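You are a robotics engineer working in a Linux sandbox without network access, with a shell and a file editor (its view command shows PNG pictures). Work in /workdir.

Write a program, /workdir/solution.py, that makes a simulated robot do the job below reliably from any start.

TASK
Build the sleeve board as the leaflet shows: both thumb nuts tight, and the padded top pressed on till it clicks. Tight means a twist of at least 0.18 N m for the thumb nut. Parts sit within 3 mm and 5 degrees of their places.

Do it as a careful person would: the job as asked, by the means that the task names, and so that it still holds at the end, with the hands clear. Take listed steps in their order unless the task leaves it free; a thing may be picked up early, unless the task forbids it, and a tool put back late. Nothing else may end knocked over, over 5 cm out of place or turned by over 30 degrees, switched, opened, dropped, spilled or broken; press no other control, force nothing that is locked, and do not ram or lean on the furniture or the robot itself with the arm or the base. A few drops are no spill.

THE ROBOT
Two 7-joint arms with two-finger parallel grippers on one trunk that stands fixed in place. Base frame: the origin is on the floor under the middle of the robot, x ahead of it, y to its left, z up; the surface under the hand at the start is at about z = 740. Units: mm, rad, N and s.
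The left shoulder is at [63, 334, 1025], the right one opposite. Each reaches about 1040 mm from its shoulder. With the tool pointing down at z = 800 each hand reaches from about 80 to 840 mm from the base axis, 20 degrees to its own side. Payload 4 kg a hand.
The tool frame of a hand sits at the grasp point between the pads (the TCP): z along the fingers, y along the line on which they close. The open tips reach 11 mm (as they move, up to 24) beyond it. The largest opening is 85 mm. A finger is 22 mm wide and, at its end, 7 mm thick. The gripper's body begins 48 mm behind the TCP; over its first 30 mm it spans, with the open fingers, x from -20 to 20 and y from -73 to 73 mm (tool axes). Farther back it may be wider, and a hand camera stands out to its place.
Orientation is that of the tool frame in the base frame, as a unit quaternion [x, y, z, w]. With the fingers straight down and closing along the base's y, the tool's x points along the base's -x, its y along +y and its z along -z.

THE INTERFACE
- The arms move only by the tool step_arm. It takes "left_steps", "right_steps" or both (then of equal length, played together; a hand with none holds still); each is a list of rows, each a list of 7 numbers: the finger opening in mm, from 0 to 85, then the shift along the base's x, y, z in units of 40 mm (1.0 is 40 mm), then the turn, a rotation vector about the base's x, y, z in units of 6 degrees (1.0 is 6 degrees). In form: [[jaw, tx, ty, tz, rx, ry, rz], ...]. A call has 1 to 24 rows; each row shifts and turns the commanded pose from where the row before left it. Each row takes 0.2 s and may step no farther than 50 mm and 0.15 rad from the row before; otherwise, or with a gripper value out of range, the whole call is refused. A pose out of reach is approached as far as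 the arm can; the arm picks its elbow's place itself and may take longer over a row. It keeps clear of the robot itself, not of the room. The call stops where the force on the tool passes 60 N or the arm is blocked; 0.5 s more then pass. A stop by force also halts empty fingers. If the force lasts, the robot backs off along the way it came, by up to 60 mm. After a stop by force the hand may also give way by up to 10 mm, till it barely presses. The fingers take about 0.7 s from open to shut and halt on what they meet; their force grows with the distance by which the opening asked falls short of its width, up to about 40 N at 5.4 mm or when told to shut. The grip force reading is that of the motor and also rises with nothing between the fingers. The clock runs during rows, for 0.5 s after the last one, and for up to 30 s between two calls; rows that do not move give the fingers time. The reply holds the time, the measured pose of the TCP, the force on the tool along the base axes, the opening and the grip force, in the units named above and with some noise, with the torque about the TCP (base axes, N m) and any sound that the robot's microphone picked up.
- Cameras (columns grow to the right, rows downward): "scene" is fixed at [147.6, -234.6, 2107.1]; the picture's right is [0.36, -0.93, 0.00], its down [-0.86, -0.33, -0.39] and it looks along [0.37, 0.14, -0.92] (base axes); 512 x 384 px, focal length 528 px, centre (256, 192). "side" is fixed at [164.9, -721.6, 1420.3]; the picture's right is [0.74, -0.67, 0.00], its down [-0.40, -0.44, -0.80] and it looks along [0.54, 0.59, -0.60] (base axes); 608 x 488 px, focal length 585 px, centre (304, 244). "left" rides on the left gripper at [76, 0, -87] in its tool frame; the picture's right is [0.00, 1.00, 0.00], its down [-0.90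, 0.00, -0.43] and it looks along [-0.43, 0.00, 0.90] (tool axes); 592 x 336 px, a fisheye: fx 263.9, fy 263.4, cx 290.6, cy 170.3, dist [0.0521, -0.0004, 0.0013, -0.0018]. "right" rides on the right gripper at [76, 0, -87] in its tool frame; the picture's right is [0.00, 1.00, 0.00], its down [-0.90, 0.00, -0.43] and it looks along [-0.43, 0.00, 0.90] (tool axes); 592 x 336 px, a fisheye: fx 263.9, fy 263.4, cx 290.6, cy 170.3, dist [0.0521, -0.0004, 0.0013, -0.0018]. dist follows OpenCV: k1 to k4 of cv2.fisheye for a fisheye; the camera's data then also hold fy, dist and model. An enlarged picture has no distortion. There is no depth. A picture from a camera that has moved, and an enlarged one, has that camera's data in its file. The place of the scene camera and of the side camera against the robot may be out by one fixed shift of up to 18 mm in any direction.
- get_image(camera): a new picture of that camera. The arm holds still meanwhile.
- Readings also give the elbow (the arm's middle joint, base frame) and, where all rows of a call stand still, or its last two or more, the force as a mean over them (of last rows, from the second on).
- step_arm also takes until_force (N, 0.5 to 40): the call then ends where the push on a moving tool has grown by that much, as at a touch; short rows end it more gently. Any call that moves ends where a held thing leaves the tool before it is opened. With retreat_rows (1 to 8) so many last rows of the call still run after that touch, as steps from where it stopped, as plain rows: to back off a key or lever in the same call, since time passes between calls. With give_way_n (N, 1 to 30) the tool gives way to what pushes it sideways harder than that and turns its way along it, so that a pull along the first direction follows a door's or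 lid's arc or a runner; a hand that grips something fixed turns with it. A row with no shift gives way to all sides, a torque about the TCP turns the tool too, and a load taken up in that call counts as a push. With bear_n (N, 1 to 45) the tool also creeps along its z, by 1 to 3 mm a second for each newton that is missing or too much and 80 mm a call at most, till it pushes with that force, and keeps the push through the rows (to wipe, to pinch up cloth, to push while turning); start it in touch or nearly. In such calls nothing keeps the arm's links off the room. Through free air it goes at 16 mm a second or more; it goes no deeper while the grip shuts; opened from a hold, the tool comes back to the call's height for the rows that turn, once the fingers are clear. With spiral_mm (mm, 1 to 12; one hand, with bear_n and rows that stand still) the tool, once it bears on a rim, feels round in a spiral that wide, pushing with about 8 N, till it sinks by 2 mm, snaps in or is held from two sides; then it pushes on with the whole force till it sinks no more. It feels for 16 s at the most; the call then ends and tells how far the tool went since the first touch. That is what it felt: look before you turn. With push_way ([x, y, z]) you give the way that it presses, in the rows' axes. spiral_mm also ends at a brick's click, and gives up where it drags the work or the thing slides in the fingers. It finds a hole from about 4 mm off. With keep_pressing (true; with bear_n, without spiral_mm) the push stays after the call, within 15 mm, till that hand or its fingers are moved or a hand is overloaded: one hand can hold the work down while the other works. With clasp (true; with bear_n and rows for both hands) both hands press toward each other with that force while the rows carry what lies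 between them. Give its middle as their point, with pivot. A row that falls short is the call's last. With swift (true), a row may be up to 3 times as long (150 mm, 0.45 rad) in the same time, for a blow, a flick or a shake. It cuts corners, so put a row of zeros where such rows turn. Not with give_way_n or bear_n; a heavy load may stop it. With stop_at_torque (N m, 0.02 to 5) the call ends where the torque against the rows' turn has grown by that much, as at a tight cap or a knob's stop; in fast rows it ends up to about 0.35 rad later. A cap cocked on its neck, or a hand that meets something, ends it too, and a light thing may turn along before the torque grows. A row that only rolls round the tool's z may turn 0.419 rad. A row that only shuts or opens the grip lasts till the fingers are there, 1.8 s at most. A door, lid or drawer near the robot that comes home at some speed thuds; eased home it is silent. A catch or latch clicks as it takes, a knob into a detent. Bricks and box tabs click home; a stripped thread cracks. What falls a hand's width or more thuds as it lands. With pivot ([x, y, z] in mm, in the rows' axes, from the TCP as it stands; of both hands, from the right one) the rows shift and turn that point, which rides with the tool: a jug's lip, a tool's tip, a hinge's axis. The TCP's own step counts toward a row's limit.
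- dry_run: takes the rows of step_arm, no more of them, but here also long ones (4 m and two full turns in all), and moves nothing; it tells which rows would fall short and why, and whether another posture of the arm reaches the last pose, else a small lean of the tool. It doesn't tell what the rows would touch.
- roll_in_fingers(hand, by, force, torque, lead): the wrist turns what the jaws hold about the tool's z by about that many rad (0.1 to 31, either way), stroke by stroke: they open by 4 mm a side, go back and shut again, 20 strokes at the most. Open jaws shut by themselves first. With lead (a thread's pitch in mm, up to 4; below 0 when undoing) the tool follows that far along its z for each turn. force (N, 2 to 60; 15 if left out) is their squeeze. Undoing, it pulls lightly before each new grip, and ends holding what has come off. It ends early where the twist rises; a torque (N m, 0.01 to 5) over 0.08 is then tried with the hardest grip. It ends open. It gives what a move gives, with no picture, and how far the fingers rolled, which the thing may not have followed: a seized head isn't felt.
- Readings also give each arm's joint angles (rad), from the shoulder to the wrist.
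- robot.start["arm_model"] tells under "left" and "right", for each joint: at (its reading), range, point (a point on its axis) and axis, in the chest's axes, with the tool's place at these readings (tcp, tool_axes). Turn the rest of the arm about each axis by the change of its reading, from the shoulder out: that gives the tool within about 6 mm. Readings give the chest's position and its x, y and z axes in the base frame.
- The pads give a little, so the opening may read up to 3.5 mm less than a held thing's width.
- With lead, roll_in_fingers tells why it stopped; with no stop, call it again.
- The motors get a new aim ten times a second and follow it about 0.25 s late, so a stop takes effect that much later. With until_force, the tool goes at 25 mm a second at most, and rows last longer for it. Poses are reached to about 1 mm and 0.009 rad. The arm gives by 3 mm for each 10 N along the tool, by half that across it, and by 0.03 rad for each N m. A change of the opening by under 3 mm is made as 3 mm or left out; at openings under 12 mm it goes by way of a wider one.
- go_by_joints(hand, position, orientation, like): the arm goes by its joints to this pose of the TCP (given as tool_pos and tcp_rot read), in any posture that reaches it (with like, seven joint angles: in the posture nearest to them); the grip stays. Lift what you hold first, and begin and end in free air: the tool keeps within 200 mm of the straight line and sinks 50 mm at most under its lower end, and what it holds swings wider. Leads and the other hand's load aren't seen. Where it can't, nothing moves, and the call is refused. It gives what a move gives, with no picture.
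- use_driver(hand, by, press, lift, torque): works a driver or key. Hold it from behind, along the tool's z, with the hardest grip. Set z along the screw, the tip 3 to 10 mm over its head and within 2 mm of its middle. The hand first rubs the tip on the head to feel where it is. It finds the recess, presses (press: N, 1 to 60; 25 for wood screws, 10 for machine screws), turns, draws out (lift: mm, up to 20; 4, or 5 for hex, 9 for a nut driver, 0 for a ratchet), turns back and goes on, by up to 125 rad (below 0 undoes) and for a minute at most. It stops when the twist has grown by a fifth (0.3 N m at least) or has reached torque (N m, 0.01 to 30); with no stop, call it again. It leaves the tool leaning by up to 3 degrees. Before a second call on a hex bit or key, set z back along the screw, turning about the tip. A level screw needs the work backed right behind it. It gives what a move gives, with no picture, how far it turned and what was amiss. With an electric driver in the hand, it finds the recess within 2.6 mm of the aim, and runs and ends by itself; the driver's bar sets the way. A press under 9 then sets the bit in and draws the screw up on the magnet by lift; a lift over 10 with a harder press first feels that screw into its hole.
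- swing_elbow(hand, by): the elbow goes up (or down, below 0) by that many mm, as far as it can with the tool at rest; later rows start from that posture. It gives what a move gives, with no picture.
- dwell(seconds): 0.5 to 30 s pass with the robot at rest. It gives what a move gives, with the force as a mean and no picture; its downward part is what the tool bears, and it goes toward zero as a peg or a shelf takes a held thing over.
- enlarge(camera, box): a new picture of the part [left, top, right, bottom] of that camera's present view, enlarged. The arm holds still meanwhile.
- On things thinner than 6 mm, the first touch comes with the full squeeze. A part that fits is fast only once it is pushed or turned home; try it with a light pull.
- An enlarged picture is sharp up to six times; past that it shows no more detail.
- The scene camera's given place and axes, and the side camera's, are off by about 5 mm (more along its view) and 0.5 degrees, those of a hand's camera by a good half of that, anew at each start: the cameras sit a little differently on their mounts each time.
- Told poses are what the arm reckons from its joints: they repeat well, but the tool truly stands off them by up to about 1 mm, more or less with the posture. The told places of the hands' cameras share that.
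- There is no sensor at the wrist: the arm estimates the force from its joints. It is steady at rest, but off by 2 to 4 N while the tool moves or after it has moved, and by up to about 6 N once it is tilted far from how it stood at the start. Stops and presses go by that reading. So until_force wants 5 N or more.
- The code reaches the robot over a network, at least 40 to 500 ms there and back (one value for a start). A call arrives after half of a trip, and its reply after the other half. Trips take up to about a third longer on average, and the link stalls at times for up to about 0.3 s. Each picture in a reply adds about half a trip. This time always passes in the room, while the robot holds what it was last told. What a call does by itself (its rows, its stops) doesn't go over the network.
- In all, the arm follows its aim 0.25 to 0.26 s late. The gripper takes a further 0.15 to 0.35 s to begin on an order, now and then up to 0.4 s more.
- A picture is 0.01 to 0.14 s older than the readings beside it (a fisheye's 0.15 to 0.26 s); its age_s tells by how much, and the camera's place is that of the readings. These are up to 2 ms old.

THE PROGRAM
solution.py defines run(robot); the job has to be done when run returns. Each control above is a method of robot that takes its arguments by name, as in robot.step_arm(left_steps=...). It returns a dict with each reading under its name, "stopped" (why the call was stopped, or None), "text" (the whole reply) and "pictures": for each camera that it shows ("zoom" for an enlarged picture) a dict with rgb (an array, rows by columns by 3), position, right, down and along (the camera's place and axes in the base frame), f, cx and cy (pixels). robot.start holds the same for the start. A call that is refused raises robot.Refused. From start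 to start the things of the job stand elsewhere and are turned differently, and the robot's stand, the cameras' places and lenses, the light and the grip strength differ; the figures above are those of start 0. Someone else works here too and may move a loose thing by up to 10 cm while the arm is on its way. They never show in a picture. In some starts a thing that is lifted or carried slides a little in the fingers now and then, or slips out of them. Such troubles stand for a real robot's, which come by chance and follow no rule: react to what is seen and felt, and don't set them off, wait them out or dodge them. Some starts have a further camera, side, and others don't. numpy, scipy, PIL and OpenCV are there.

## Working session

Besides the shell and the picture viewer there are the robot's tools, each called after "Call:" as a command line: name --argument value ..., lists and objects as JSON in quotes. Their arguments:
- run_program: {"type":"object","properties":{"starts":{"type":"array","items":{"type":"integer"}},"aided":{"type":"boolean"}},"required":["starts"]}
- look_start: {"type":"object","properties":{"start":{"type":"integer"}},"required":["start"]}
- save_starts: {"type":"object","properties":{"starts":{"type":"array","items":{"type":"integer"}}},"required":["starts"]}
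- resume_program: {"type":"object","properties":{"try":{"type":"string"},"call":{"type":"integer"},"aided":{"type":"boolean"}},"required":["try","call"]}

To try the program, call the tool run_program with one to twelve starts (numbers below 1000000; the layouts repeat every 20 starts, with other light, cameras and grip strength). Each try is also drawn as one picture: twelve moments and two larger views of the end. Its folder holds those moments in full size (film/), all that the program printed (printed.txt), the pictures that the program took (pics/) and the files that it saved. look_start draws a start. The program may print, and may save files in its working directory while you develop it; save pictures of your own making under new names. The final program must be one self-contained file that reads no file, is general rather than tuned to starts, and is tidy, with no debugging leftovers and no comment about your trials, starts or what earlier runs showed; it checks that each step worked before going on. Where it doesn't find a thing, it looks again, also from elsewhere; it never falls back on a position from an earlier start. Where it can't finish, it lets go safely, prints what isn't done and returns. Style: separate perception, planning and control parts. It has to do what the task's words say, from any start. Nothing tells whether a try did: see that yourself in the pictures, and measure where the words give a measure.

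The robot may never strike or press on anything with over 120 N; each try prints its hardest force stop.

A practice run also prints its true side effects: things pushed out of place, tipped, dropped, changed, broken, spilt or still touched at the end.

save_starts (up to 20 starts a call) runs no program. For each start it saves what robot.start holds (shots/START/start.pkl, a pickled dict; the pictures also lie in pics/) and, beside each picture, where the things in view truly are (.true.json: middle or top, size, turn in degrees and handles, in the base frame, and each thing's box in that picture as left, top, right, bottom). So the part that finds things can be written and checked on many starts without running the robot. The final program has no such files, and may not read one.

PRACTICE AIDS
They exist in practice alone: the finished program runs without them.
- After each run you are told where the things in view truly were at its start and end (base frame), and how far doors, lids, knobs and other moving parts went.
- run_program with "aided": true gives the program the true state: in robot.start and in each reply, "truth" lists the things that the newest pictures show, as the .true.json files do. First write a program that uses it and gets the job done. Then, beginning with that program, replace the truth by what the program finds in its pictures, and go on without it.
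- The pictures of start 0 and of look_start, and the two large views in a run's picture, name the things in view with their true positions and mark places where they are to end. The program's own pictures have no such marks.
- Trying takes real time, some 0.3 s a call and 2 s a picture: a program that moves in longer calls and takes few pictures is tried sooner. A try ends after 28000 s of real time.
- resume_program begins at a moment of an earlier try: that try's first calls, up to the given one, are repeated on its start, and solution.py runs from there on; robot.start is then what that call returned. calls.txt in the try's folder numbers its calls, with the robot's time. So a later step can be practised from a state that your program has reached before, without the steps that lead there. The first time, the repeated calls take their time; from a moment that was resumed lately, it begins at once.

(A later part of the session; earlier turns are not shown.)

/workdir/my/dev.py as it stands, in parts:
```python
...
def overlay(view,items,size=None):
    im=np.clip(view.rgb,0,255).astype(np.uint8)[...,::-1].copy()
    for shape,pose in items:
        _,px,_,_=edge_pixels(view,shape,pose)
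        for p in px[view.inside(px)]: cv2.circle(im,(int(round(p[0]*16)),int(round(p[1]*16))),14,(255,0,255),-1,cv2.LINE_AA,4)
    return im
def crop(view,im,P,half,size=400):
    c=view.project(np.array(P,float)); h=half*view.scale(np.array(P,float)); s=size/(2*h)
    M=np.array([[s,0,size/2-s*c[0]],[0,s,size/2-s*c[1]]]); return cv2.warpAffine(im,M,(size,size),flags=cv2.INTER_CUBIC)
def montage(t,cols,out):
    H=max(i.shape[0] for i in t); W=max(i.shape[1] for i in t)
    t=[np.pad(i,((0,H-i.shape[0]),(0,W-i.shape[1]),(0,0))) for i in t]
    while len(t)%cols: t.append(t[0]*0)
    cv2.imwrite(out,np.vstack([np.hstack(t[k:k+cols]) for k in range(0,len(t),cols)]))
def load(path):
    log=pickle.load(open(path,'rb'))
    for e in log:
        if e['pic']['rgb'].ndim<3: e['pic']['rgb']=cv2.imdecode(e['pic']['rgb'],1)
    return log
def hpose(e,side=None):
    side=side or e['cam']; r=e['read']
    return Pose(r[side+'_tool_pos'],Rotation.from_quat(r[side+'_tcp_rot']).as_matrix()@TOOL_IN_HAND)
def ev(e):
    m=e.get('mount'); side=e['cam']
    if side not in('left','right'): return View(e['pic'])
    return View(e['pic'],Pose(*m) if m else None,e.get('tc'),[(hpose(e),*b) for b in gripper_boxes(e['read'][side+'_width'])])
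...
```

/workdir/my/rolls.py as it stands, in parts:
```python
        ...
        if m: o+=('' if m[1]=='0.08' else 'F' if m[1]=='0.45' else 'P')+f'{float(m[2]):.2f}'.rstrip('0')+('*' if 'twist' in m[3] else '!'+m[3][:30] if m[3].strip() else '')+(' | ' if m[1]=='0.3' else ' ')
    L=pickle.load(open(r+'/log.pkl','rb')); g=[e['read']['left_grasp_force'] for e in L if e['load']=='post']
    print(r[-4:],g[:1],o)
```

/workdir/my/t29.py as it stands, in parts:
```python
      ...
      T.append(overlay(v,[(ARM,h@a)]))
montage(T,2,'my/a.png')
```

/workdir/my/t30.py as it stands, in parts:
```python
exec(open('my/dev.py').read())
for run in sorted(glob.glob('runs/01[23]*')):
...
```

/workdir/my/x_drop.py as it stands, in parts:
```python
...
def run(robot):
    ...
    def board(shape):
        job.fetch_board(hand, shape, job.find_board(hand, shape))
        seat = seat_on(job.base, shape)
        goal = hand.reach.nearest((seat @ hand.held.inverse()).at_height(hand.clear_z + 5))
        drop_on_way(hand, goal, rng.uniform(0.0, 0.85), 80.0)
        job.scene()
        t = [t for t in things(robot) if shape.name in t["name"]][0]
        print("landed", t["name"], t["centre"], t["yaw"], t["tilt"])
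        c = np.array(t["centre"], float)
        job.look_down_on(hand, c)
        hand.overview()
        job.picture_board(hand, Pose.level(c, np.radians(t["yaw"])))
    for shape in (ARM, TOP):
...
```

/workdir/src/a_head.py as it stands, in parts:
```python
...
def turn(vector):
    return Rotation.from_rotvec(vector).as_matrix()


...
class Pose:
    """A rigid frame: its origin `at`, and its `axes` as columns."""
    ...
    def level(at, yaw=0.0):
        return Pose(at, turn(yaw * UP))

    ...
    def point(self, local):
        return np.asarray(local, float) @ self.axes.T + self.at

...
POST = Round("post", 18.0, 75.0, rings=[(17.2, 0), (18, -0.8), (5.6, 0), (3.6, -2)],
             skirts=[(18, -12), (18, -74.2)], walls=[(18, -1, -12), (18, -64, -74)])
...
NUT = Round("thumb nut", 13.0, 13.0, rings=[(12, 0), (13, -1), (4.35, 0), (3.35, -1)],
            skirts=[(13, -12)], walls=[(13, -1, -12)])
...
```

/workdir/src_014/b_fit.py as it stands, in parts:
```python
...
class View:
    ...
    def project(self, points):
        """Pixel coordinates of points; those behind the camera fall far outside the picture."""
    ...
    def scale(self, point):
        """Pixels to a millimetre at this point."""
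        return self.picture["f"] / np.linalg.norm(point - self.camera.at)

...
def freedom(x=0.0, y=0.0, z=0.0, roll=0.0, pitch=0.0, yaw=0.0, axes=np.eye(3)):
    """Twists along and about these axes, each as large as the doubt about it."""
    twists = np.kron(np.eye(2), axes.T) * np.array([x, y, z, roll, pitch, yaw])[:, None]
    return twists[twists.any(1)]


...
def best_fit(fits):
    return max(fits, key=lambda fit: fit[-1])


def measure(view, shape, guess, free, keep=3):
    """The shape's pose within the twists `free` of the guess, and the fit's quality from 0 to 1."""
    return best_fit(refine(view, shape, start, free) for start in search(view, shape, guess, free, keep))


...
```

Call:
run_program --starts '[2000,2003,2006,2009,2012,2015,2018,2019]' --aided true

```text
start 2000: the program crashed; ended at 253 s after 128 calls; force stops 0; side effects: none; picture: runs/015_start2000/film.png
truly, at the start (base frame, mm): sleeve board base middle [578.0, -11.0, 803.0], turned 166.0 degrees; sleeve board arm middle [701.0, -332.0, 767.0], turned 179.0 degrees; wooden post middle [697.0, 288.0, 783.0], turned -87.0 degrees; washer middle [580.0, 282.0, 755.0], turned -87.0 degrees; wooden post middle [701.0, 198.0, 783.0], turned -87.0 degrees; washer middle [584.0, 192.0, 755.0], turned -87.0 degrees; thumb nut middle [635.0, 285.0, 752.0], turned -87.0 degrees; thumb nut middle [639.0, 195.0, 752.0], turned -87.0 degrees; padded top middle [700.0, -426.0, 768.0], turned 179.0 degrees; sleeve board parts tray middle [637.0, 240.0, 747.0], turned -87.0 degrees; sleeve board tray middle [698.0, -379.0, 750.0], turned -91.0 degrees; small orange t-shirt middle [619.0, 546.0, 775.0], its own corners (two of the hem, then the upper outer ends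) [[536.0, 533.0, 747.0], [604.0, 549.0, 745.0], [661.0, 440.0, 745.0], [563.0, 621.0, 745.0]], the middle of its top edge [695.0, 517.0, 749.0], 20% lying open; sleeve board leaflet middle [886.0, -50.0, 873.0], turned -88.0 degrees
truly, at the end (base frame, mm): 
lean [561.  17. 766.] 0.7
thumb nut lie: the thumb nut has been moved
landed wooden post [627.0, 465.0, 71.0] -98.0 104
landed washer [580.0, 297.0, 752.0] -50.0 23
landed wooden post [526.0, 8.0, 777.0] -82.0 90
landed washer [579.0, 107.0, 741.0] -164.0 0
landed thumb nut [464.0, 38.0, 766.0] -107.0 0
landed thumb nut [678.0, 247.0, 752.0] -88.0 0
real 220 {'step_arm': 165, 'get_image': 6, 'enlarge': 24, 'go_by_joints': 3}
Traceback (most recent call last):
  File "solution.py", line 1646, in run
    try: _run2(robot)
         ~~~~~^^^^^^^
  File "solution.py", line 1653, in _run2
    try: _run(T)
         ~~~~^^^
  File "solution.py", line 1585, in run
    job.attempt(shape.name, partial(board, shape))
    ~~~~~~~~~~~^^^^^^^^^^^^^^^^^^^^^^^^^^^^^^^^^^^
  File "solution.py", line 1159, in attempt
    step()
    ~~~~^^
  File "solution.py", line 1578, in board
    t = [t for t in things(robot) if shape.name in t["name"]][0]
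        ~~~~~~~~~~~~~~~~~~~~~~~~~~~~~~~~~~~~~~~~~~~~~~~~~~~~~^^^
IndexError: list index out of range

start 2003: the program crashed; ended at 241 s after 102 calls; force stops 0; side effects: sb nut1 was dropped, not set down; sb arm was dropped, not set down; sb nut0 was dropped, not set down; picture: runs/015_start2003/film.png
truly, at the start (base frame, mm): sleeve board base middle [585.0, -83.0, 803.0], turned -169.0 degrees; sleeve board arm middle [749.0, -298.0, 767.0], turned 176.0 degrees; wooden post middle [744.0, 350.0, 783.0], turned -80.0 degrees; washer middle [629.0, 329.0, 755.0], turned -80.0 degrees; wooden post middle [760.0, 261.0, 783.0], turned -80.0 degrees; washer middle [645.0, 240.0, 755.0], turned -80.0 degrees; thumb nut middle [683.0, 339.0, 752.0], turned -80.0 degrees; thumb nut middle [699.0, 250.0, 752.0], turned -80.0 degrees; padded top middle [743.0, -392.0, 768.0], turned 176.0 degrees
truly, at the end (base frame, mm): 
lean [613.  -7. 771.] 1.4
lean [610. 120. 766.] -0.7
real 203 {'step_arm': 155, 'get_image': 10, 'enlarge': 20}
Traceback (most recent call last):
  File "solution.py", line 1646, in run
    try: _run2(robot)
         ~~~~~^^^^^^^
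  File "solution.py", line 1653, in _run2
    try: _run(T)
         ~~~~^^^
  File "solution.py", line 1585, in run
    job.attempt(shape.name, partial(board, shape))
    ~~~~~~~~~~~^^^^^^^^^^^^^^^^^^^^^^^^^^^^^^^^^^^
  File "solution.py", line 1159, in attempt
    step()
    ~~~~^^
  File "solution.py", line 1578, in board
    t = [t for t in things(robot) if shape.name in t["name"]][0]
        ~~~~~~~~~~~~~~~~~~~~~~~~~~~~~~~~~~~~~~~~~~~~~~~~~~~~~^^^
IndexError: list index out of range

start 2006: the program ran to its end; ended at 323 s after 163 calls; force stops 0; side effects: sb arm was dropped, not set down; sb pad was dropped, not set down; sb nut1 was dropped, not set down; picture: runs/015_start2006/film.png
truly, at the start (base frame, mm): sleeve board base middle [553.0, -12.0, 803.0], turned -25.0 degrees; sleeve board arm middle [739.0, -295.0, 767.0], turned 175.0 degrees; wooden post middle [710.0, 358.0, 783.0], turned -106.0 degrees; washer middle [598.0, 391.0, 755.0], turned -106.0 degrees; wooden post middle [685.0, 271.0, 783.0], turned -106.0 degrees; washer middle [573.0, 304.0, 755.0], turned -106.0 degrees; thumb nut middle [651.0, 375.0, 752.0], turned -106.0 degrees; thumb nut middle [625.0, 289.0, 752.0], turned -106.0 degrees; padded top middle [731.0, -389.0, 768.0], turned 175.0 degrees; sleeve board parts tray middle [638.0, 332.0, 747.0], turned -106.0 degrees; small orange t-shirt middle [632.0, 610.0, 775.0], its own corners (two of the hem, then the upper outer ends) [[550.0, 595.0, 747.0], [618.0, 613.0, 745.0], [678.0, 506.0, 745.0], [575.0, 684.0, 745.0]], the middle of its top edge [709.0, 583.0, 749.0], 20% lying open; sleeve board tray middle [733.0, -342.0, 750.0], turned -95.0 degrees; ironing tub middle [716.0, 598.0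, 780.0], turned -90.0 degrees
truly, at the end (base frame, mm): sleeve board base middle [553.0, -12.0, 803.0], turned -25.0 degrees; sleeve board arm middle [577.0, -148.0, 765.0], turned -106.0 degrees; wooden post middle [672.0, 56.0, 758.0], turned -25.0 degrees; washer middle [620.0, 375.0, 747.0], turned -126.0 degrees; wooden post middle [272.0, 557.0, 758.0], turned -66.0 degrees; washer middle [573.0, 304.0, 755.0], turned -114.0 degrees; thumb nut middle [698.0, 299.0, 752.0], turned -112.0 degrees; thumb nut middle [557.0, -51.0, 767.0], turned -140.0 degrees; padded top middle [602.0, -353.0, 772.0], turned -174.0 degrees; sleeve board tray middle [733.0, -342.0, 750.0], turned -95.0 degrees; small orange t-shirt middle [632.0, 610.0, 775.0], its own corners (two of the hem, then the upper outer ends) [[550.0, 595.0, 747.0], [618.0, 613.0, 745.0], [678.0, 506.0, 745.0], [575.0, 684.0, 745.0]], the middle of its top edge [709.0, 583.0, 749.0], 20% lying open; ironing tub middle [716.0, 598.0, 780.0], turned -90.0 degrees; sleeve board parts tray middle [638.0, 332.0, 747.0], turned -106.0 degrees
lean [589. 111. 782.] 1.4
thumb nut carry: the thumb nut has been moved
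lean [521.  36. 760.] -0.7
landed wooden post [672.0, 56.0, 758.0] -25.0 90
landed washer [620.0, 375.0, 747.0] -126.0 180
landed wooden post [272.0, 557.0, 758.0] -66.0 89
landed washer [573.0, 304.0, 755.0] -114.0 0
landed thumb nut [698.0, 299.0, 752.0] -112.0 0
landed thumb nut [557.0, -51.0, 767.0] -140.0 180
landed sleeve board arm [575.0, -147.0, 765.0] -105.0 2
landed padded top [602.0, -353.0, 772.0] -174.0 7
real 274 {'step_arm': 207, 'get_image': 10, 'enlarge': 31}

start 2009: the program ran to its end; ended at 329 s after 158 calls; force stops 0; side effects: none; picture: runs/015_start2009/film.png
truly, at the start (base frame, mm): sleeve board base middle [534.0, 12.0, 803.0], turned 67.0 degrees; sleeve board arm middle [653.0, -305.0, 767.0], turned 172.0 degrees; wooden post middle [700.0, 366.0, 783.0], turned -94.0 degrees; washer middle [583.0, 375.0, 755.0], turned -94.0 degrees; wooden post middle [693.0, 276.0, 783.0], turned -94.0 degrees; washer middle [576.0, 285.0, 755.0], turned -94.0 degrees; thumb nut middle [638.0, 370.0, 752.0], turned -94.0 degrees; thumb nut middle [631.0, 281.0, 752.0], turned -94.0 degrees; padded top middle [640.0, -398.0, 768.0], turned 172.0 degrees; sleeve board tray middle [644.0, -351.0, 750.0], turned -98.0 degrees; sleeve board parts tray middle [634.0, 326.0, 747.0], turned -94.0 degrees; sleeve board leaflet middle [877.0, 18.0, 873.0], turned -96.0 degrees
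truly, at the end (base frame, mm): sleeve board base middle [534.0, 12.0, 803.0], turned 67.0 degrees; sleeve board arm middle [624.0, -221.0, 767.0], turned 156.0 degrees; wooden post middle [585.0, 132.0, 797.0], turned -124.0 degrees; washer middle [583.0, 374.0, 755.0], turned -112.0 degrees; wooden post middle [592.0, 67.0, 778.0], turned 157.0 degrees; washer middle [578.0, 284.0, 755.0], turned -93.0 degrees; thumb nut middle [593.0, 162.0, 766.0], turned -128.0 degrees; thumb nut middle [685.0, 357.0, 752.0], turned -93.0 degrees; padded top middle [564.0, -281.0, 773.0], turned 144.0 degrees; sleeve board tray middle [644.0, -351.0, 750.0], turned -98.0 degrees; small orange t-shirt middle [640.0, 587.0, 775.0], its own corners (two of the hem, then the upper outer ends) [[556.0, 576.0, 747.0], [625.0, 590.0, 745.0], [680.0, 480.0, 745.0], [586.0, 663.0, 745.0]], the middle of its top edge [715.0, 556.0, 749.0], 20% lying open; ironing tub middle [723.0, 570.0, 780.0], turned -93.0 degrees; sleeve board parts tray middle [634.0, 326.0, 747.0], turned -94.0 degrees
lean [574.  83. 774.] -1.4
thumb nut lie: the thumb nut has been moved
landed wooden post [585.0, 132.0, 797.0] -124.0 0
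landed washer [583.0, 374.0, 755.0] -112.0 0
landed wooden post [592.0, 67.0, 778.0] 157.0 90
landed washer [578.0, 284.0, 755.0] -93.0 0
landed thumb nut [593.0, 162.0, 766.0] -128.0 0
landed thumb nut [685.0, 357.0, 752.0] -93.0 0
landed sleeve board arm [624.0, -228.0, 767.0] 148.0 180
landed padded top [564.0, -281.0, 773.0] 144.0 9
real 274 {'step_arm': 202, 'go_by_joints': 4, 'get_image': 10, 'enlarge': 33}

start 2012: the program ran to its end; ended at 342 s after 165 calls; force stops 0; side effects: sb nut1 was dropped, not set down; sb arm was dropped, not set down; sb nut0 was dropped, not set down; sb pad was dropped, not set down; picture: runs/015_start2012/film.png
truly, at the start (base frame, mm): sleeve board base middle [518.0, -68.0, 803.0], turned -55.0 degrees; sleeve board arm middle [712.0, -320.0, 767.0], turned 177.0 degrees; wooden post middle [687.0, 320.0, 783.0], turned -95.0 degrees; washer middle [570.0, 329.0, 755.0], turned -95.0 degrees; wooden post middle [680.0, 230.0, 783.0], turned -95.0 degrees; washer middle [563.0, 239.0, 755.0], turned -95.0 degrees; thumb nut middle [625.0, 325.0, 752.0], turned -95.0 degrees; thumb nut middle [618.0, 235.0, 752.0], turned -95.0 degrees; padded top middle [706.0, -413.0, 768.0], turned 177.0 degrees; sleeve board parts tray middle [621.0, 280.0, 747.0], turned -95.0 degrees; small orange t-shirt middle [610.0, 553.0, 775.0], its own corners (two of the hem, then the upper outer ends) [[527.0, 542.0, 747.0], [595.0, 557.0, 745.0], [650.0, 447.0, 745.0], [556.0, 629.0, 745.0]], the middle of its top edge [685.0, 523.0, 749.0], 20% lying open
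truly, at the end (base frame, mm): sleeve board base middle [518.0, -68.0, 803.0], turned -55.0 degrees; sleeve board arm middle [600.0, -307.0, 767.0], turned -176.0 degrees; wooden post middle [641.0, -15.0, 758.0], turned -57.0 degrees; washer middle [569.0, 325.0, 755.0], turned -97.0 degrees; wooden post middle [251.0, 272.0, 758.0], turned 153.0 degrees; washer middle [577.0, 239.0, 752.0], turned -81.0 degrees; thumb nut middle [591.0, 5.0, 746.0], turned -130.0 degrees; thumb nut middle [502.0, 145.0, 746.0], turned -15.0 degrees; padded top middle [596.0, -389.0, 768.0], turned -173.0 degrees; sleeve board tray middle [706.0, -366.0, 750.0], turned -93.0 degrees; small orange t-shirt middle [610.0, 553.0, 775.0], its own corners (two of the hem, then the upper outer ends) [[527.0, 542.0, 747.0], [595.0, 557.0, 745.0], [650.0, 447.0, 745.0], [556.0, 629.0, 745.0]], the middle of its top edge [685.0, 523.0, 749.0], 20% lying open; ironing tub middle [693.0, 538.0, 780.0], turned -92.0 degrees
lean [527.  38. 777.] 0.0
lean [548. 126. 767.] 0.7
landed wooden post [641.0, -15.0, 758.0] -57.0 90
landed washer [569.0, 325.0, 755.0] -97.0 0
landed wooden post [251.0, 272.0, 758.0] 153.0 90
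landed washer [577.0, 239.0, 752.0] -81.0 26
landed thumb nut [591.0, 5.0, 746.0] -130.0 0
landed thumb nut [502.0, 145.0, 746.0] -15.0 0
landed sleeve board arm [600.0, -307.0, 767.0] -176.0 4
landed padded top [596.0, -389.0, 768.0] -173.0 3
real 282 {'step_arm': 211, 'get_image': 11, 'enlarge': 32, 'go_by_joints': 3}

start 2015: the program ran to its end; ended at 313 s after 157 calls; force stops 0; side effects: sb arm was dropped, not set down; sb pad was dropped, not set down; sb nut0 was dropped, not set down; picture: runs/015_start2015/film.png
truly, at the start (base frame, mm): sleeve board base middle [650.0, -55.0, 803.0], turned 63.0 degrees; sleeve board arm middle [730.0, -343.0, 767.0], turned 179.0 degrees; wooden post middle [751.0, 287.0, 783.0], turned -97.0 degrees; washer middle [635.0, 302.0, 755.0], turned -97.0 degrees; wooden post middle [740.0, 198.0, 783.0], turned -97.0 degrees; washer middle [624.0, 212.0, 755.0], turned -97.0 degrees; thumb nut middle [690.0, 295.0, 752.0], turned -97.0 degrees; thumb nut middle [679.0, 206.0, 752.0], turned -97.0 degrees; padded top middle [729.0, -437.0, 768.0], turned 179.0 degrees; sleeve board parts tray middle [684.0, 250.0, 747.0], turned -97.0 degrees
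truly, at the end (base frame, mm): sleeve board base middle [650.0, -56.0, 803.0], turned 63.0 degrees; sleeve board arm middle [641.0, -171.0, 767.0], turned 108.0 degrees; wooden post middle [579.0, 97.0, 758.0], turned 97.0 degrees; washer middle [638.0, 302.0, 755.0], turned -106.0 degrees; wooden post middle [666.0, 47.0, 778.0], turned 149.0 degrees; washer middle [687.0, 98.0, 761.0], turned -86.0 degrees; thumb nut middle [684.0, 232.0, 752.0], turned -113.0 degrees; thumb nut middle [679.0, 206.0, 752.0], turned -97.0 degrees; padded top middle [613.0, -248.0, 777.0], turned 113.0 degrees; sleeve board tray middle [727.0, -390.0, 750.0], turned -91.0 degrees; small orange t-shirt middle [693.0, 555.0, 775.0], its own corners (two of the hem, then the upper outer ends) [[609.0, 549.0, 747.0], [678.0, 560.0, 745.0], [727.0, 446.0, 745.0], [643.0, 634.0, 745.0]], the middle of its top edge [766.0, 520.0, 749.0], 20% lying open; sleeve board leaflet middle [896.0, -48.0, 873.0], turned -95.0 degrees
lean [641.  20. 776.] -1.4
thumb nut lie: the left hand met something on its way down
landed wooden post [579.0, 97.0, 758.0] 97.0 90
landed washer [638.0, 302.0, 755.0] -106.0 0
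landed wooden post [665.0, 47.0, 778.0] 149.0 90
landed washer [686.0, 99.0, 761.0] -86.0 0
landed thumb nut [684.0, 232.0, 752.0] -113.0 0
landed thumb nut [679.0, 206.0, 752.0] -97.0 0
landed sleeve board arm [639.0, -171.0, 767.0] 109.0 0
landed padded top [613.0, -248.0, 777.0] 113.0 19
real 267 {'step_arm': 201, 'get_image': 9, 'enlarge': 30}

start 2018: the program ran to its end; ended at 337 s after 162 calls; force stops 0; side effects: sb post1 on the floor; sb pad was dropped, not set down; sb nut0 was dropped, not set down; sb nut1 was dropped, not set down; picture: runs/015_start2018/film.png
truly, at the start (base frame, mm): sleeve board base middle [548.0, 20.0, 803.0], turned 73.0 degrees; sleeve board arm middle [800.0, -276.0, 767.0], turned -178.0 degrees; wooden post middle [652.0, 384.0, 783.0], turned -90.0 degrees; washer middle [535.0, 385.0, 755.0], turned -90.0 degrees; wooden post middle [651.0, 294.0, 783.0], turned -90.0 degrees; washer middle [534.0, 295.0, 755.0], turned -90.0 degrees; thumb nut middle [590.0, 385.0, 752.0], turned -90.0 degrees; thumb nut middle [589.0, 295.0, 752.0], turned -90.0 degrees; padded top middle [802.0, -369.0, 768.0], turned -178.0 degrees; sleeve board parts tray middle [590.0, 340.0, 747.0], turned -90.0 degrees; small orange t-shirt middle [559.0, 603.0, 775.0], its own corners (two of the hem, then the upper outer ends) [[478.0, 579.0, 747.0], [544.0, 605.0, 745.0], [616.0, 505.0, 745.0], [493.0, 670.0, 745.0]], the middle of its top edge [638.0, 586.0, 749.0], 20% lying open; ironing tub middle [644.0, 601.0, 780.0], turned -83.0 degrees; small orange t-shirt middle [731.0, 610.0, 775.0], its own corners (two of the hem, then the upper outer ends) [[703.0, 598.0, 746.0], [731.0, 592.0, 745.0], [805.0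, 533.0, 745.0], [706.0, 708.0, 746.0]], the middle of its top edge [771.0, 644.0, 746.0], 20% lying open; sleeve board tray middle [798.0, -323.0, 750.0], turned -88.0 degrees
truly, at the end (base frame, mm): sleeve board base middle [548.0, 20.0, 803.0], turned 73.0 degrees; sleeve board arm middle [800.0, -274.0, 767.0], turned -178.0 degrees; wooden post middle [638.0, 232.0, 767.0], turned 160.0 degrees; washer middle [545.0, 370.0, 752.0], turned -30.0 degrees; wooden post middle [71.0, 398.0, 18.0], turned -156.0 degrees; washer middle [506.0, 35.0, 761.0], turned 126.0 degrees; thumb nut middle [555.0, 69.0, 766.0], turned -136.0 degrees; thumb nut middle [337.0, -16.0, 752.0], turned -146.0 degrees; padded top middle [569.0, -107.0, 780.0], turned 114.0 degrees; small orange t-shirt middle [559.0, 603.0, 775.0], its own corners (two of the hem, then the upper outer ends) [[478.0, 579.0, 747.0], [544.0, 605.0, 745.0], [616.0, 505.0, 745.0], [493.0, 670.0, 745.0]], the middle of its top edge [638.0, 586.0, 749.0], 20% lying open; ironing tub middle [644.0, 601.0, 780.0], turned -83.0 degrees; sleeve board tray middle [798.0, -323.0, 750.0], turned -88.0 degrees; sleeve board parts tray middle [590.0, 340.0, 747.0], turned -90.0 degrees; small orange t-shirt middle [731.0, 610.0, 775.0], its own corners (two of the hem, then the upper outer ends) [[703.0, 598.0, 746.0], [731.0, 592.0, 745.0], [805.0, 533.0, 745.0], [706.0, 708.0, 746.0]], the middle of its top edge [771.0, 644.0, 746.0], 20% lying open; sleeve board leaflet middle [875.0, 126.0, 873.0], turned -81.0 degrees
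lean [509.  69. 769.] 1.4
lean [498.  78. 762.] 0.0
landed wooden post [638.0, 232.0, 767.0] 160.0 74
landed washer [545.0, 370.0, 752.0] -30.0 156
landed wooden post [71.0, 398.0, 18.0] -156.0 90
landed washer [506.0, 35.0, 761.0] 126.0 180
landed thumb nut [555.0, 69.0, 766.0] -136.0 0
landed thumb nut [337.0, -16.0, 752.0] -146.0 90
arm: it sat badly in the fingers
landed padded top [569.0, -107.0, 780.0] 114.0 1
real 288 {'step_arm': 219, 'get_image': 11, 'enlarge': 29, 'go_by_joints': 3}

start 2019: the program ran to its end; ended at 343 s after 172 calls; force stops 0; side effects: sb nut1 was dropped, not set down; sb nut0 was dropped, not set down; sb pad was dropped, not set down; sb arm was dropped, not set down; picture: runs/015_start2019/film.png
truly, at the start (base frame, mm): sleeve board base middle [533.0, -83.0, 803.0], turned 179.0 degrees; sleeve board arm middle [769.0, -302.0, 767.0], turned -179.0 degrees; wooden post middle [663.0, 332.0, 783.0], turned -89.0 degrees; washer middle [546.0, 331.0, 755.0], turned -89.0 degrees; wooden post middle [664.0, 242.0, 783.0], turned -89.0 degrees; washer middle [547.0, 241.0, 755.0], turned -89.0 degrees; thumb nut middle [601.0, 332.0, 752.0], turned -89.0 degrees; thumb nut middle [602.0, 242.0, 752.0], turned -89.0 degrees; padded top middle [771.0, -396.0, 768.0], turned -179.0 degrees; sleeve board parts tray middle [602.0, 287.0, 747.0], turned -89.0 degrees; sleeve board tray middle [768.0, -349.0, 750.0], turned -89.0 degrees; sleeve board leaflet middle [874.0, 87.0, 873.0], turned -90.0 degrees; small orange t-shirt middle [553.0, 578.0, 775.0], its own corners (two of the hem, then the upper outer ends) [[472.0, 558.0, 747.0], [538.0, 580.0, 745.0], [605.0, 476.0, 745.0], [492.0, 648.0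, 745.0]], the middle of its top edge [631.0, 556.0, 749.0], 20% lying open
truly, at the end (base frame, mm): sleeve board base middle [533.0, -83.0, 803.0], turned 179.0 degrees; sleeve board arm middle [581.0, -211.0, 747.0], turned -170.0 degrees; wooden post middle [570.0, 329.0, 763.0], turned 176.0 degrees; washer middle [537.0, 344.0, 752.0], turned -97.0 degrees; wooden post middle [567.0, -2.0, 769.0], turned 166.0 degrees; washer middle [517.0, -31.0, 761.0], turned -102.0 degrees; thumb nut middle [562.0, 138.0, 746.0], turned -103.0 degrees; thumb nut middle [529.0, 29.0, 747.0], turned -137.0 degrees; padded top middle [594.0, -361.0, 764.0], turned -179.0 degrees; small orange t-shirt middle [553.0, 578.0, 775.0], its own corners (two of the hem, then the upper outer ends) [[472.0, 558.0, 747.0], [538.0, 580.0, 745.0], [605.0, 476.0, 745.0], [492.0, 648.0, 745.0]], the middle of its top edge [631.0, 556.0, 749.0], 20% lying open; sleeve board tray middle [768.0, -349.0, 750.0], turned -89.0 degrees; ironing tub middle [638.0, 571.0, 780.0], turned -87.0 degrees; small orange t-shirt middle [726.0, 574.0, 775.0], its own corners (two of the hem, then the upper outer ends) [[697.0, 564.0, 746.0], [724.0, 557.0, 745.0], [796.0, 494.0, 745.0], [707.0, 673.0, 746.0]], the middle of its top edge [767.0, 606.0, 746.0], 20% lying open
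lean [562.  -3. 770.] -0.7
lean [559.  66. 763.] -1.4
landed wooden post [570.0, 329.0, 763.0] 176.0 90
landed washer [537.0, 344.0, 752.0] -97.0 27
landed wooden post [567.0, -2.0, 769.0] 166.0 109
landed washer [517.0, -31.0, 761.0] -102.0 0
landed thumb nut [562.0, 138.0, 746.0] -103.0 0
landed thumb nut [529.0, 29.0, 747.0] -137.0 180
landed sleeve board arm [581.0, -211.0, 747.0] -170.0 0
landed padded top [594.0, -361.0, 764.0] -179.0 4
real 291 {'step_arm': 219, 'get_image': 10, 'enlarge': 33}
```

```bash
cd /workdir; grep -h -A0 "joints\|^lean" runs/015*/trace.txt | grep -v "#" | paste - - | cut -c1-160; cat > my/t31.py <<'EOF'
exec(open('my/dev.py').read())
T=[]
for r in sorted(glob.glob('runs/015*')):
    log=load(r+'/log.pkl')
    L=[e for e in log if e['tag']=='' and e['cam']=='left']
    for e in L[::2]:
        im=e['pic']['rgb'][...,::-1].copy(); s=200/max(im.shape[:2]); im=cv2.resize(im,None,fx=s,fy=s,interpolation=cv2.INTER_AREA)
        cv2.putText(im,f"{r[-4:]} #{e['n']}",(3,14),0,0.45,(0,255,255),1); T.append(im)
montage(T,7,'my/a.png')
EOF
python3 my/t31.py
```

```text
lean [561.  17. 766.] 0.7	--
  joints [0.66, 0.771, -0.552, 1.962, 1.892, 1.442, -2.56] [294.2, 156.9, 1329.0] 0.5830971013148503	--
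real 220 {'step_arm': 165, 'get_image': 6, 'enlarge': 24, 'go_by_joints': 3}	--
lean [613.  -7. 771.] 1.4	--
  joints [1.026, 1.127, 0.079, 0.887, 1.105, 1.646, -2.07] [261.9, 7.1, 1205.0] 0.2906183693321516	--
lean [610. 120. 766.] -0.7	--
  joints [-0.841, 1.351, -1.3, 1.967, 0.829, -0.024, 0.63] [325.1, 642.1, 1123.0] 0.18545686690371074	--
lean [589. 111. 782.] 1.4	--
  joints [1.278, 1.093, 0.819, 1.269, 0.546, 1.281, -1.969] [175.0, -27.8, 1214.0] 0.12437067264824077	--
lean [521.  36. 760.] -0.7	--
  joints [-0.723, 1.37, -1.325, 2.086, -0.106, -0.058, 1.597] [361.9, 610.2, 1115.1] 0.22300072219555533	--
lean [574.  83. 774.] -1.4	--
  joints [-0.557, 1.424, -1.429, 1.23, 0.12, 1.185, 1.531] [407.0, 557.9, 1092.2] 0.16899716468556283	--
real 274 {'step_arm': 202, 'go_by_joints': 4, 'get_image': 10, 'enlarge': 33}	--
lean [527.  38. 777.] 0.0	--
  joints [-0.178, 0.927, -1.112, 2.45, 2.803, 1.307, -2.288] [386.1, 398.1, 1282.0] 0.36026343795524407	--
lean [548. 126. 767.] 0.7	--
  joints [0.649, 0.798, -0.422, 2.147, 1.85, 1.47, -2.817] [301.9, 154.1, 1319.9] 0.3363878926500483	--
real 282 {'step_arm': 211, 'get_image': 11, 'enlarge': 32, 'go_by_joints': 3}	--
lean [641.  20. 776.] -1.4	--
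  joints [-0.272, 1.447, -1.361, 0.794, 0.068, 1.377, 1.569] [459.0, 451.7, 1083.1] 0.4406476359707378	--
lean [509.  69. 769.] 1.4	--
  joints [1.429, 0.965, 0.637, 1.47, 0.714, 1.307, -2.169] [115.9, -14.0, 1261.0] 0.1996939063977618	--
lean [498.  78. 762.] 0.0	--
  joints [0.354, 0.522, -0.208, 2.532, -0.073, -0.974, 0.126] [258.2, 263.1, 1390.2] 10.99310610136382	--
real 288 {'step_arm': 219, 'get_image': 11, 'enlarge': 29, 'go_by_joints': 3}	--
lean [562.  -3. 770.] -0.7	--
  joints [-0.609, 1.283, -1.367, 1.915, 0.429, 0.045, 0.941] [383.1, 567.9, 1150.9] 0.22103398594560494	--
lean [559.  66. 763.] -1.4	--
  joints [-0.529, 1.463, -1.358, 1.265, 0.099, 1.145, 1.613] [414.8, 549.1, 1077.0] 0.30115020548567517	
```

View /workdir/my/a.png

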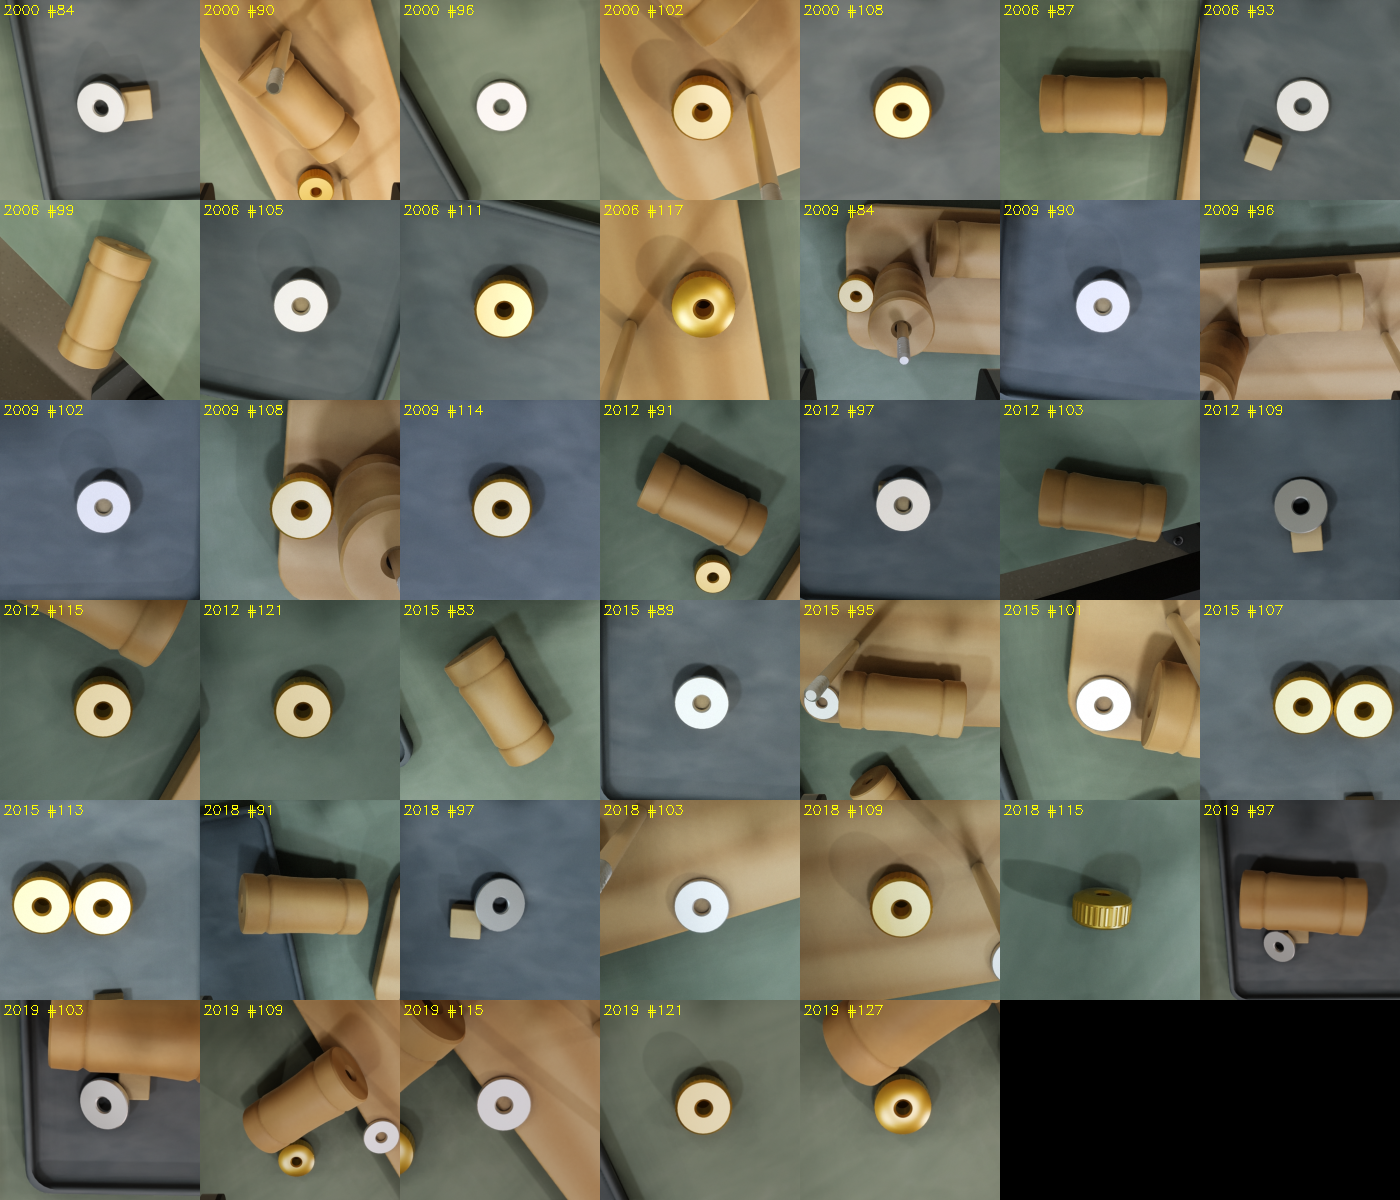

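```bash
cd /workdir && cat > my/t31.py <<'EOF'
exec(open('my/dev.py').read())
T=[];U=[]
for r in sorted(glob.glob('runs/015*')):
    log=load(r+'/log.pkl')
    for e in log:
        if e['tag']=='' and e['cam'] in('side','scene') and hpose(e,'left').tilt>1:
            v=ev(e); h=hpose(e,'left'); im=e['pic']['rgb'][...,::-1].copy()
            c=h.point([0,0,130]); size=330; half=230
            out=crop(v,im,c,half,size); s=size/(2*half*v.scale(c)); c0=v.project(c)
            for z in (0,50,100,150,200,250,309):
                p=(v.project(h.point([0,0,z]))-c0)*s+size/2; cv2.circle(out,(int(p[0]),int(p[1])),2,(0,255,255),-1)
            p=(v.project(h.point([-76,0,87]))-c0)*s+size/2; cv2.circle(out,(int(p[0]),int(p[1])),2,(255,0,255),-1)
            out=(255*(out/255.)**0.6).astype(np.uint8)
            cv2.putText(out,f"{r[-4:]} {e['cam']}",(3,14),0,0.45,(0,255,255),1); T.append(out)
    for i,e in enumerate(log):
        if e['tag']=='picture_board' and e['cam']=='right':
            im=e['pic']['rgb'][...,::-1].copy(); s=330/max(im.shape[:2]); im=cv2.resize(im,None,fx=s,fy=s,interpolation=cv2.INTER_AREA)
            cv2.putText(im,f"{r[-4:]} #{e['n']}",(3,14),0,0.45,(0,255,255),1); U.append(im)
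montage(T[:8]+U,4,'my/a.png')
EOF
python3 my/t31.py
```

```text
(no output)
```

View /workdir/my/a.png

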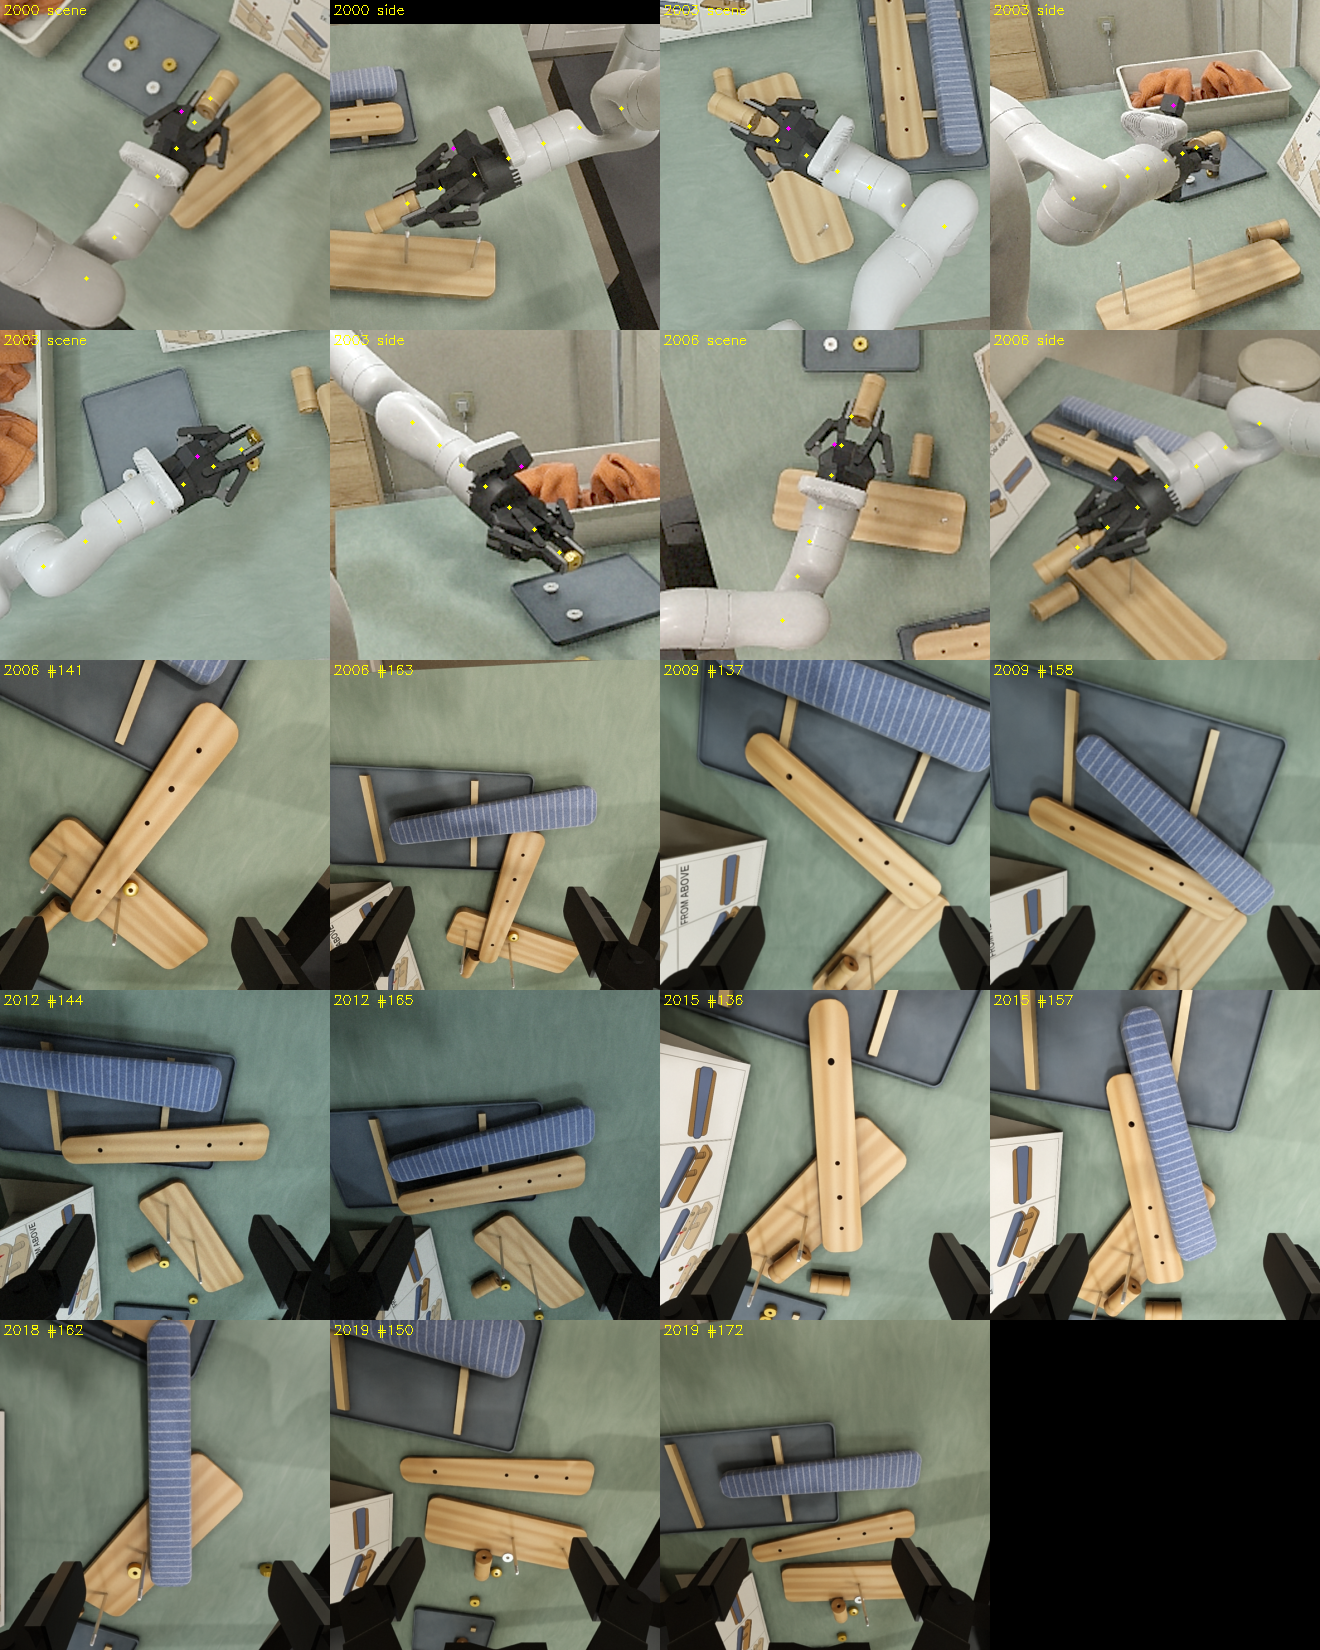

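```bash
cd /workdir && cat > my/t32.py <<'EOF'
exec(open('my/dev.py').read())
class Toppled(Round):
    AXES = turn([0, np.pi / 2, 0])
    def __init__(self, upright, skirts, walls):
        super().__init__(upright.name, upright.radius, upright.radius, [], skirts, walls=walls)
    def edges(self, eye):
        points, tangents, outline = super().edges(eye @ self.AXES)
        return points @ self.AXES.T, tangents @ self.AXES.T, outline
LP=Toppled(POST,[(18,-37),(17,-24),(17,24),(18,37)],[(18,36,26),(18,-26,-36)])
LN=Toppled(NUT,[(13,-5.5),(13,5.5)],[(13,5.5,-5.5)])
T=[]
for r,n,sh,c in (('2006',87,LP,[672,56,758]),('2006',89,LP,[672,56,758]),('2018',115,LN,[337,-16,753]),('2018',117,LN,[337,-16,753])):
    e=[e for e in load(f'runs/015_start{r}/log.pkl') if e['n']==n][0]; v=ev(e)
    p,q=best_fit(measure(v,sh,Pose.level(c,y),freedom(x=4,y=4,z=1,yaw=0.2)) for y in np.arange(0,3.14,0.35))
    print(p.at,np.degrees(p.yaw),q)
    T.append(crop(v,overlay(v,[(sh,p)]),p.at,45 if sh is LP else 20,650))
montage(T,2,'my/a.png')
EOF
python3 my/t32.py
```

```text
[672.293  55.218 759.764] 64.57976208699668 0.6558441558441559
[672.142  56.192 757.954] 64.50860125934813 0.618421052631579
[336.41  -14.638 751.68 ] 122.8747437008597 0.6285714285714286
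[336.513 -14.807 753.358] 124.13787935450208 0.8428571428571429
```

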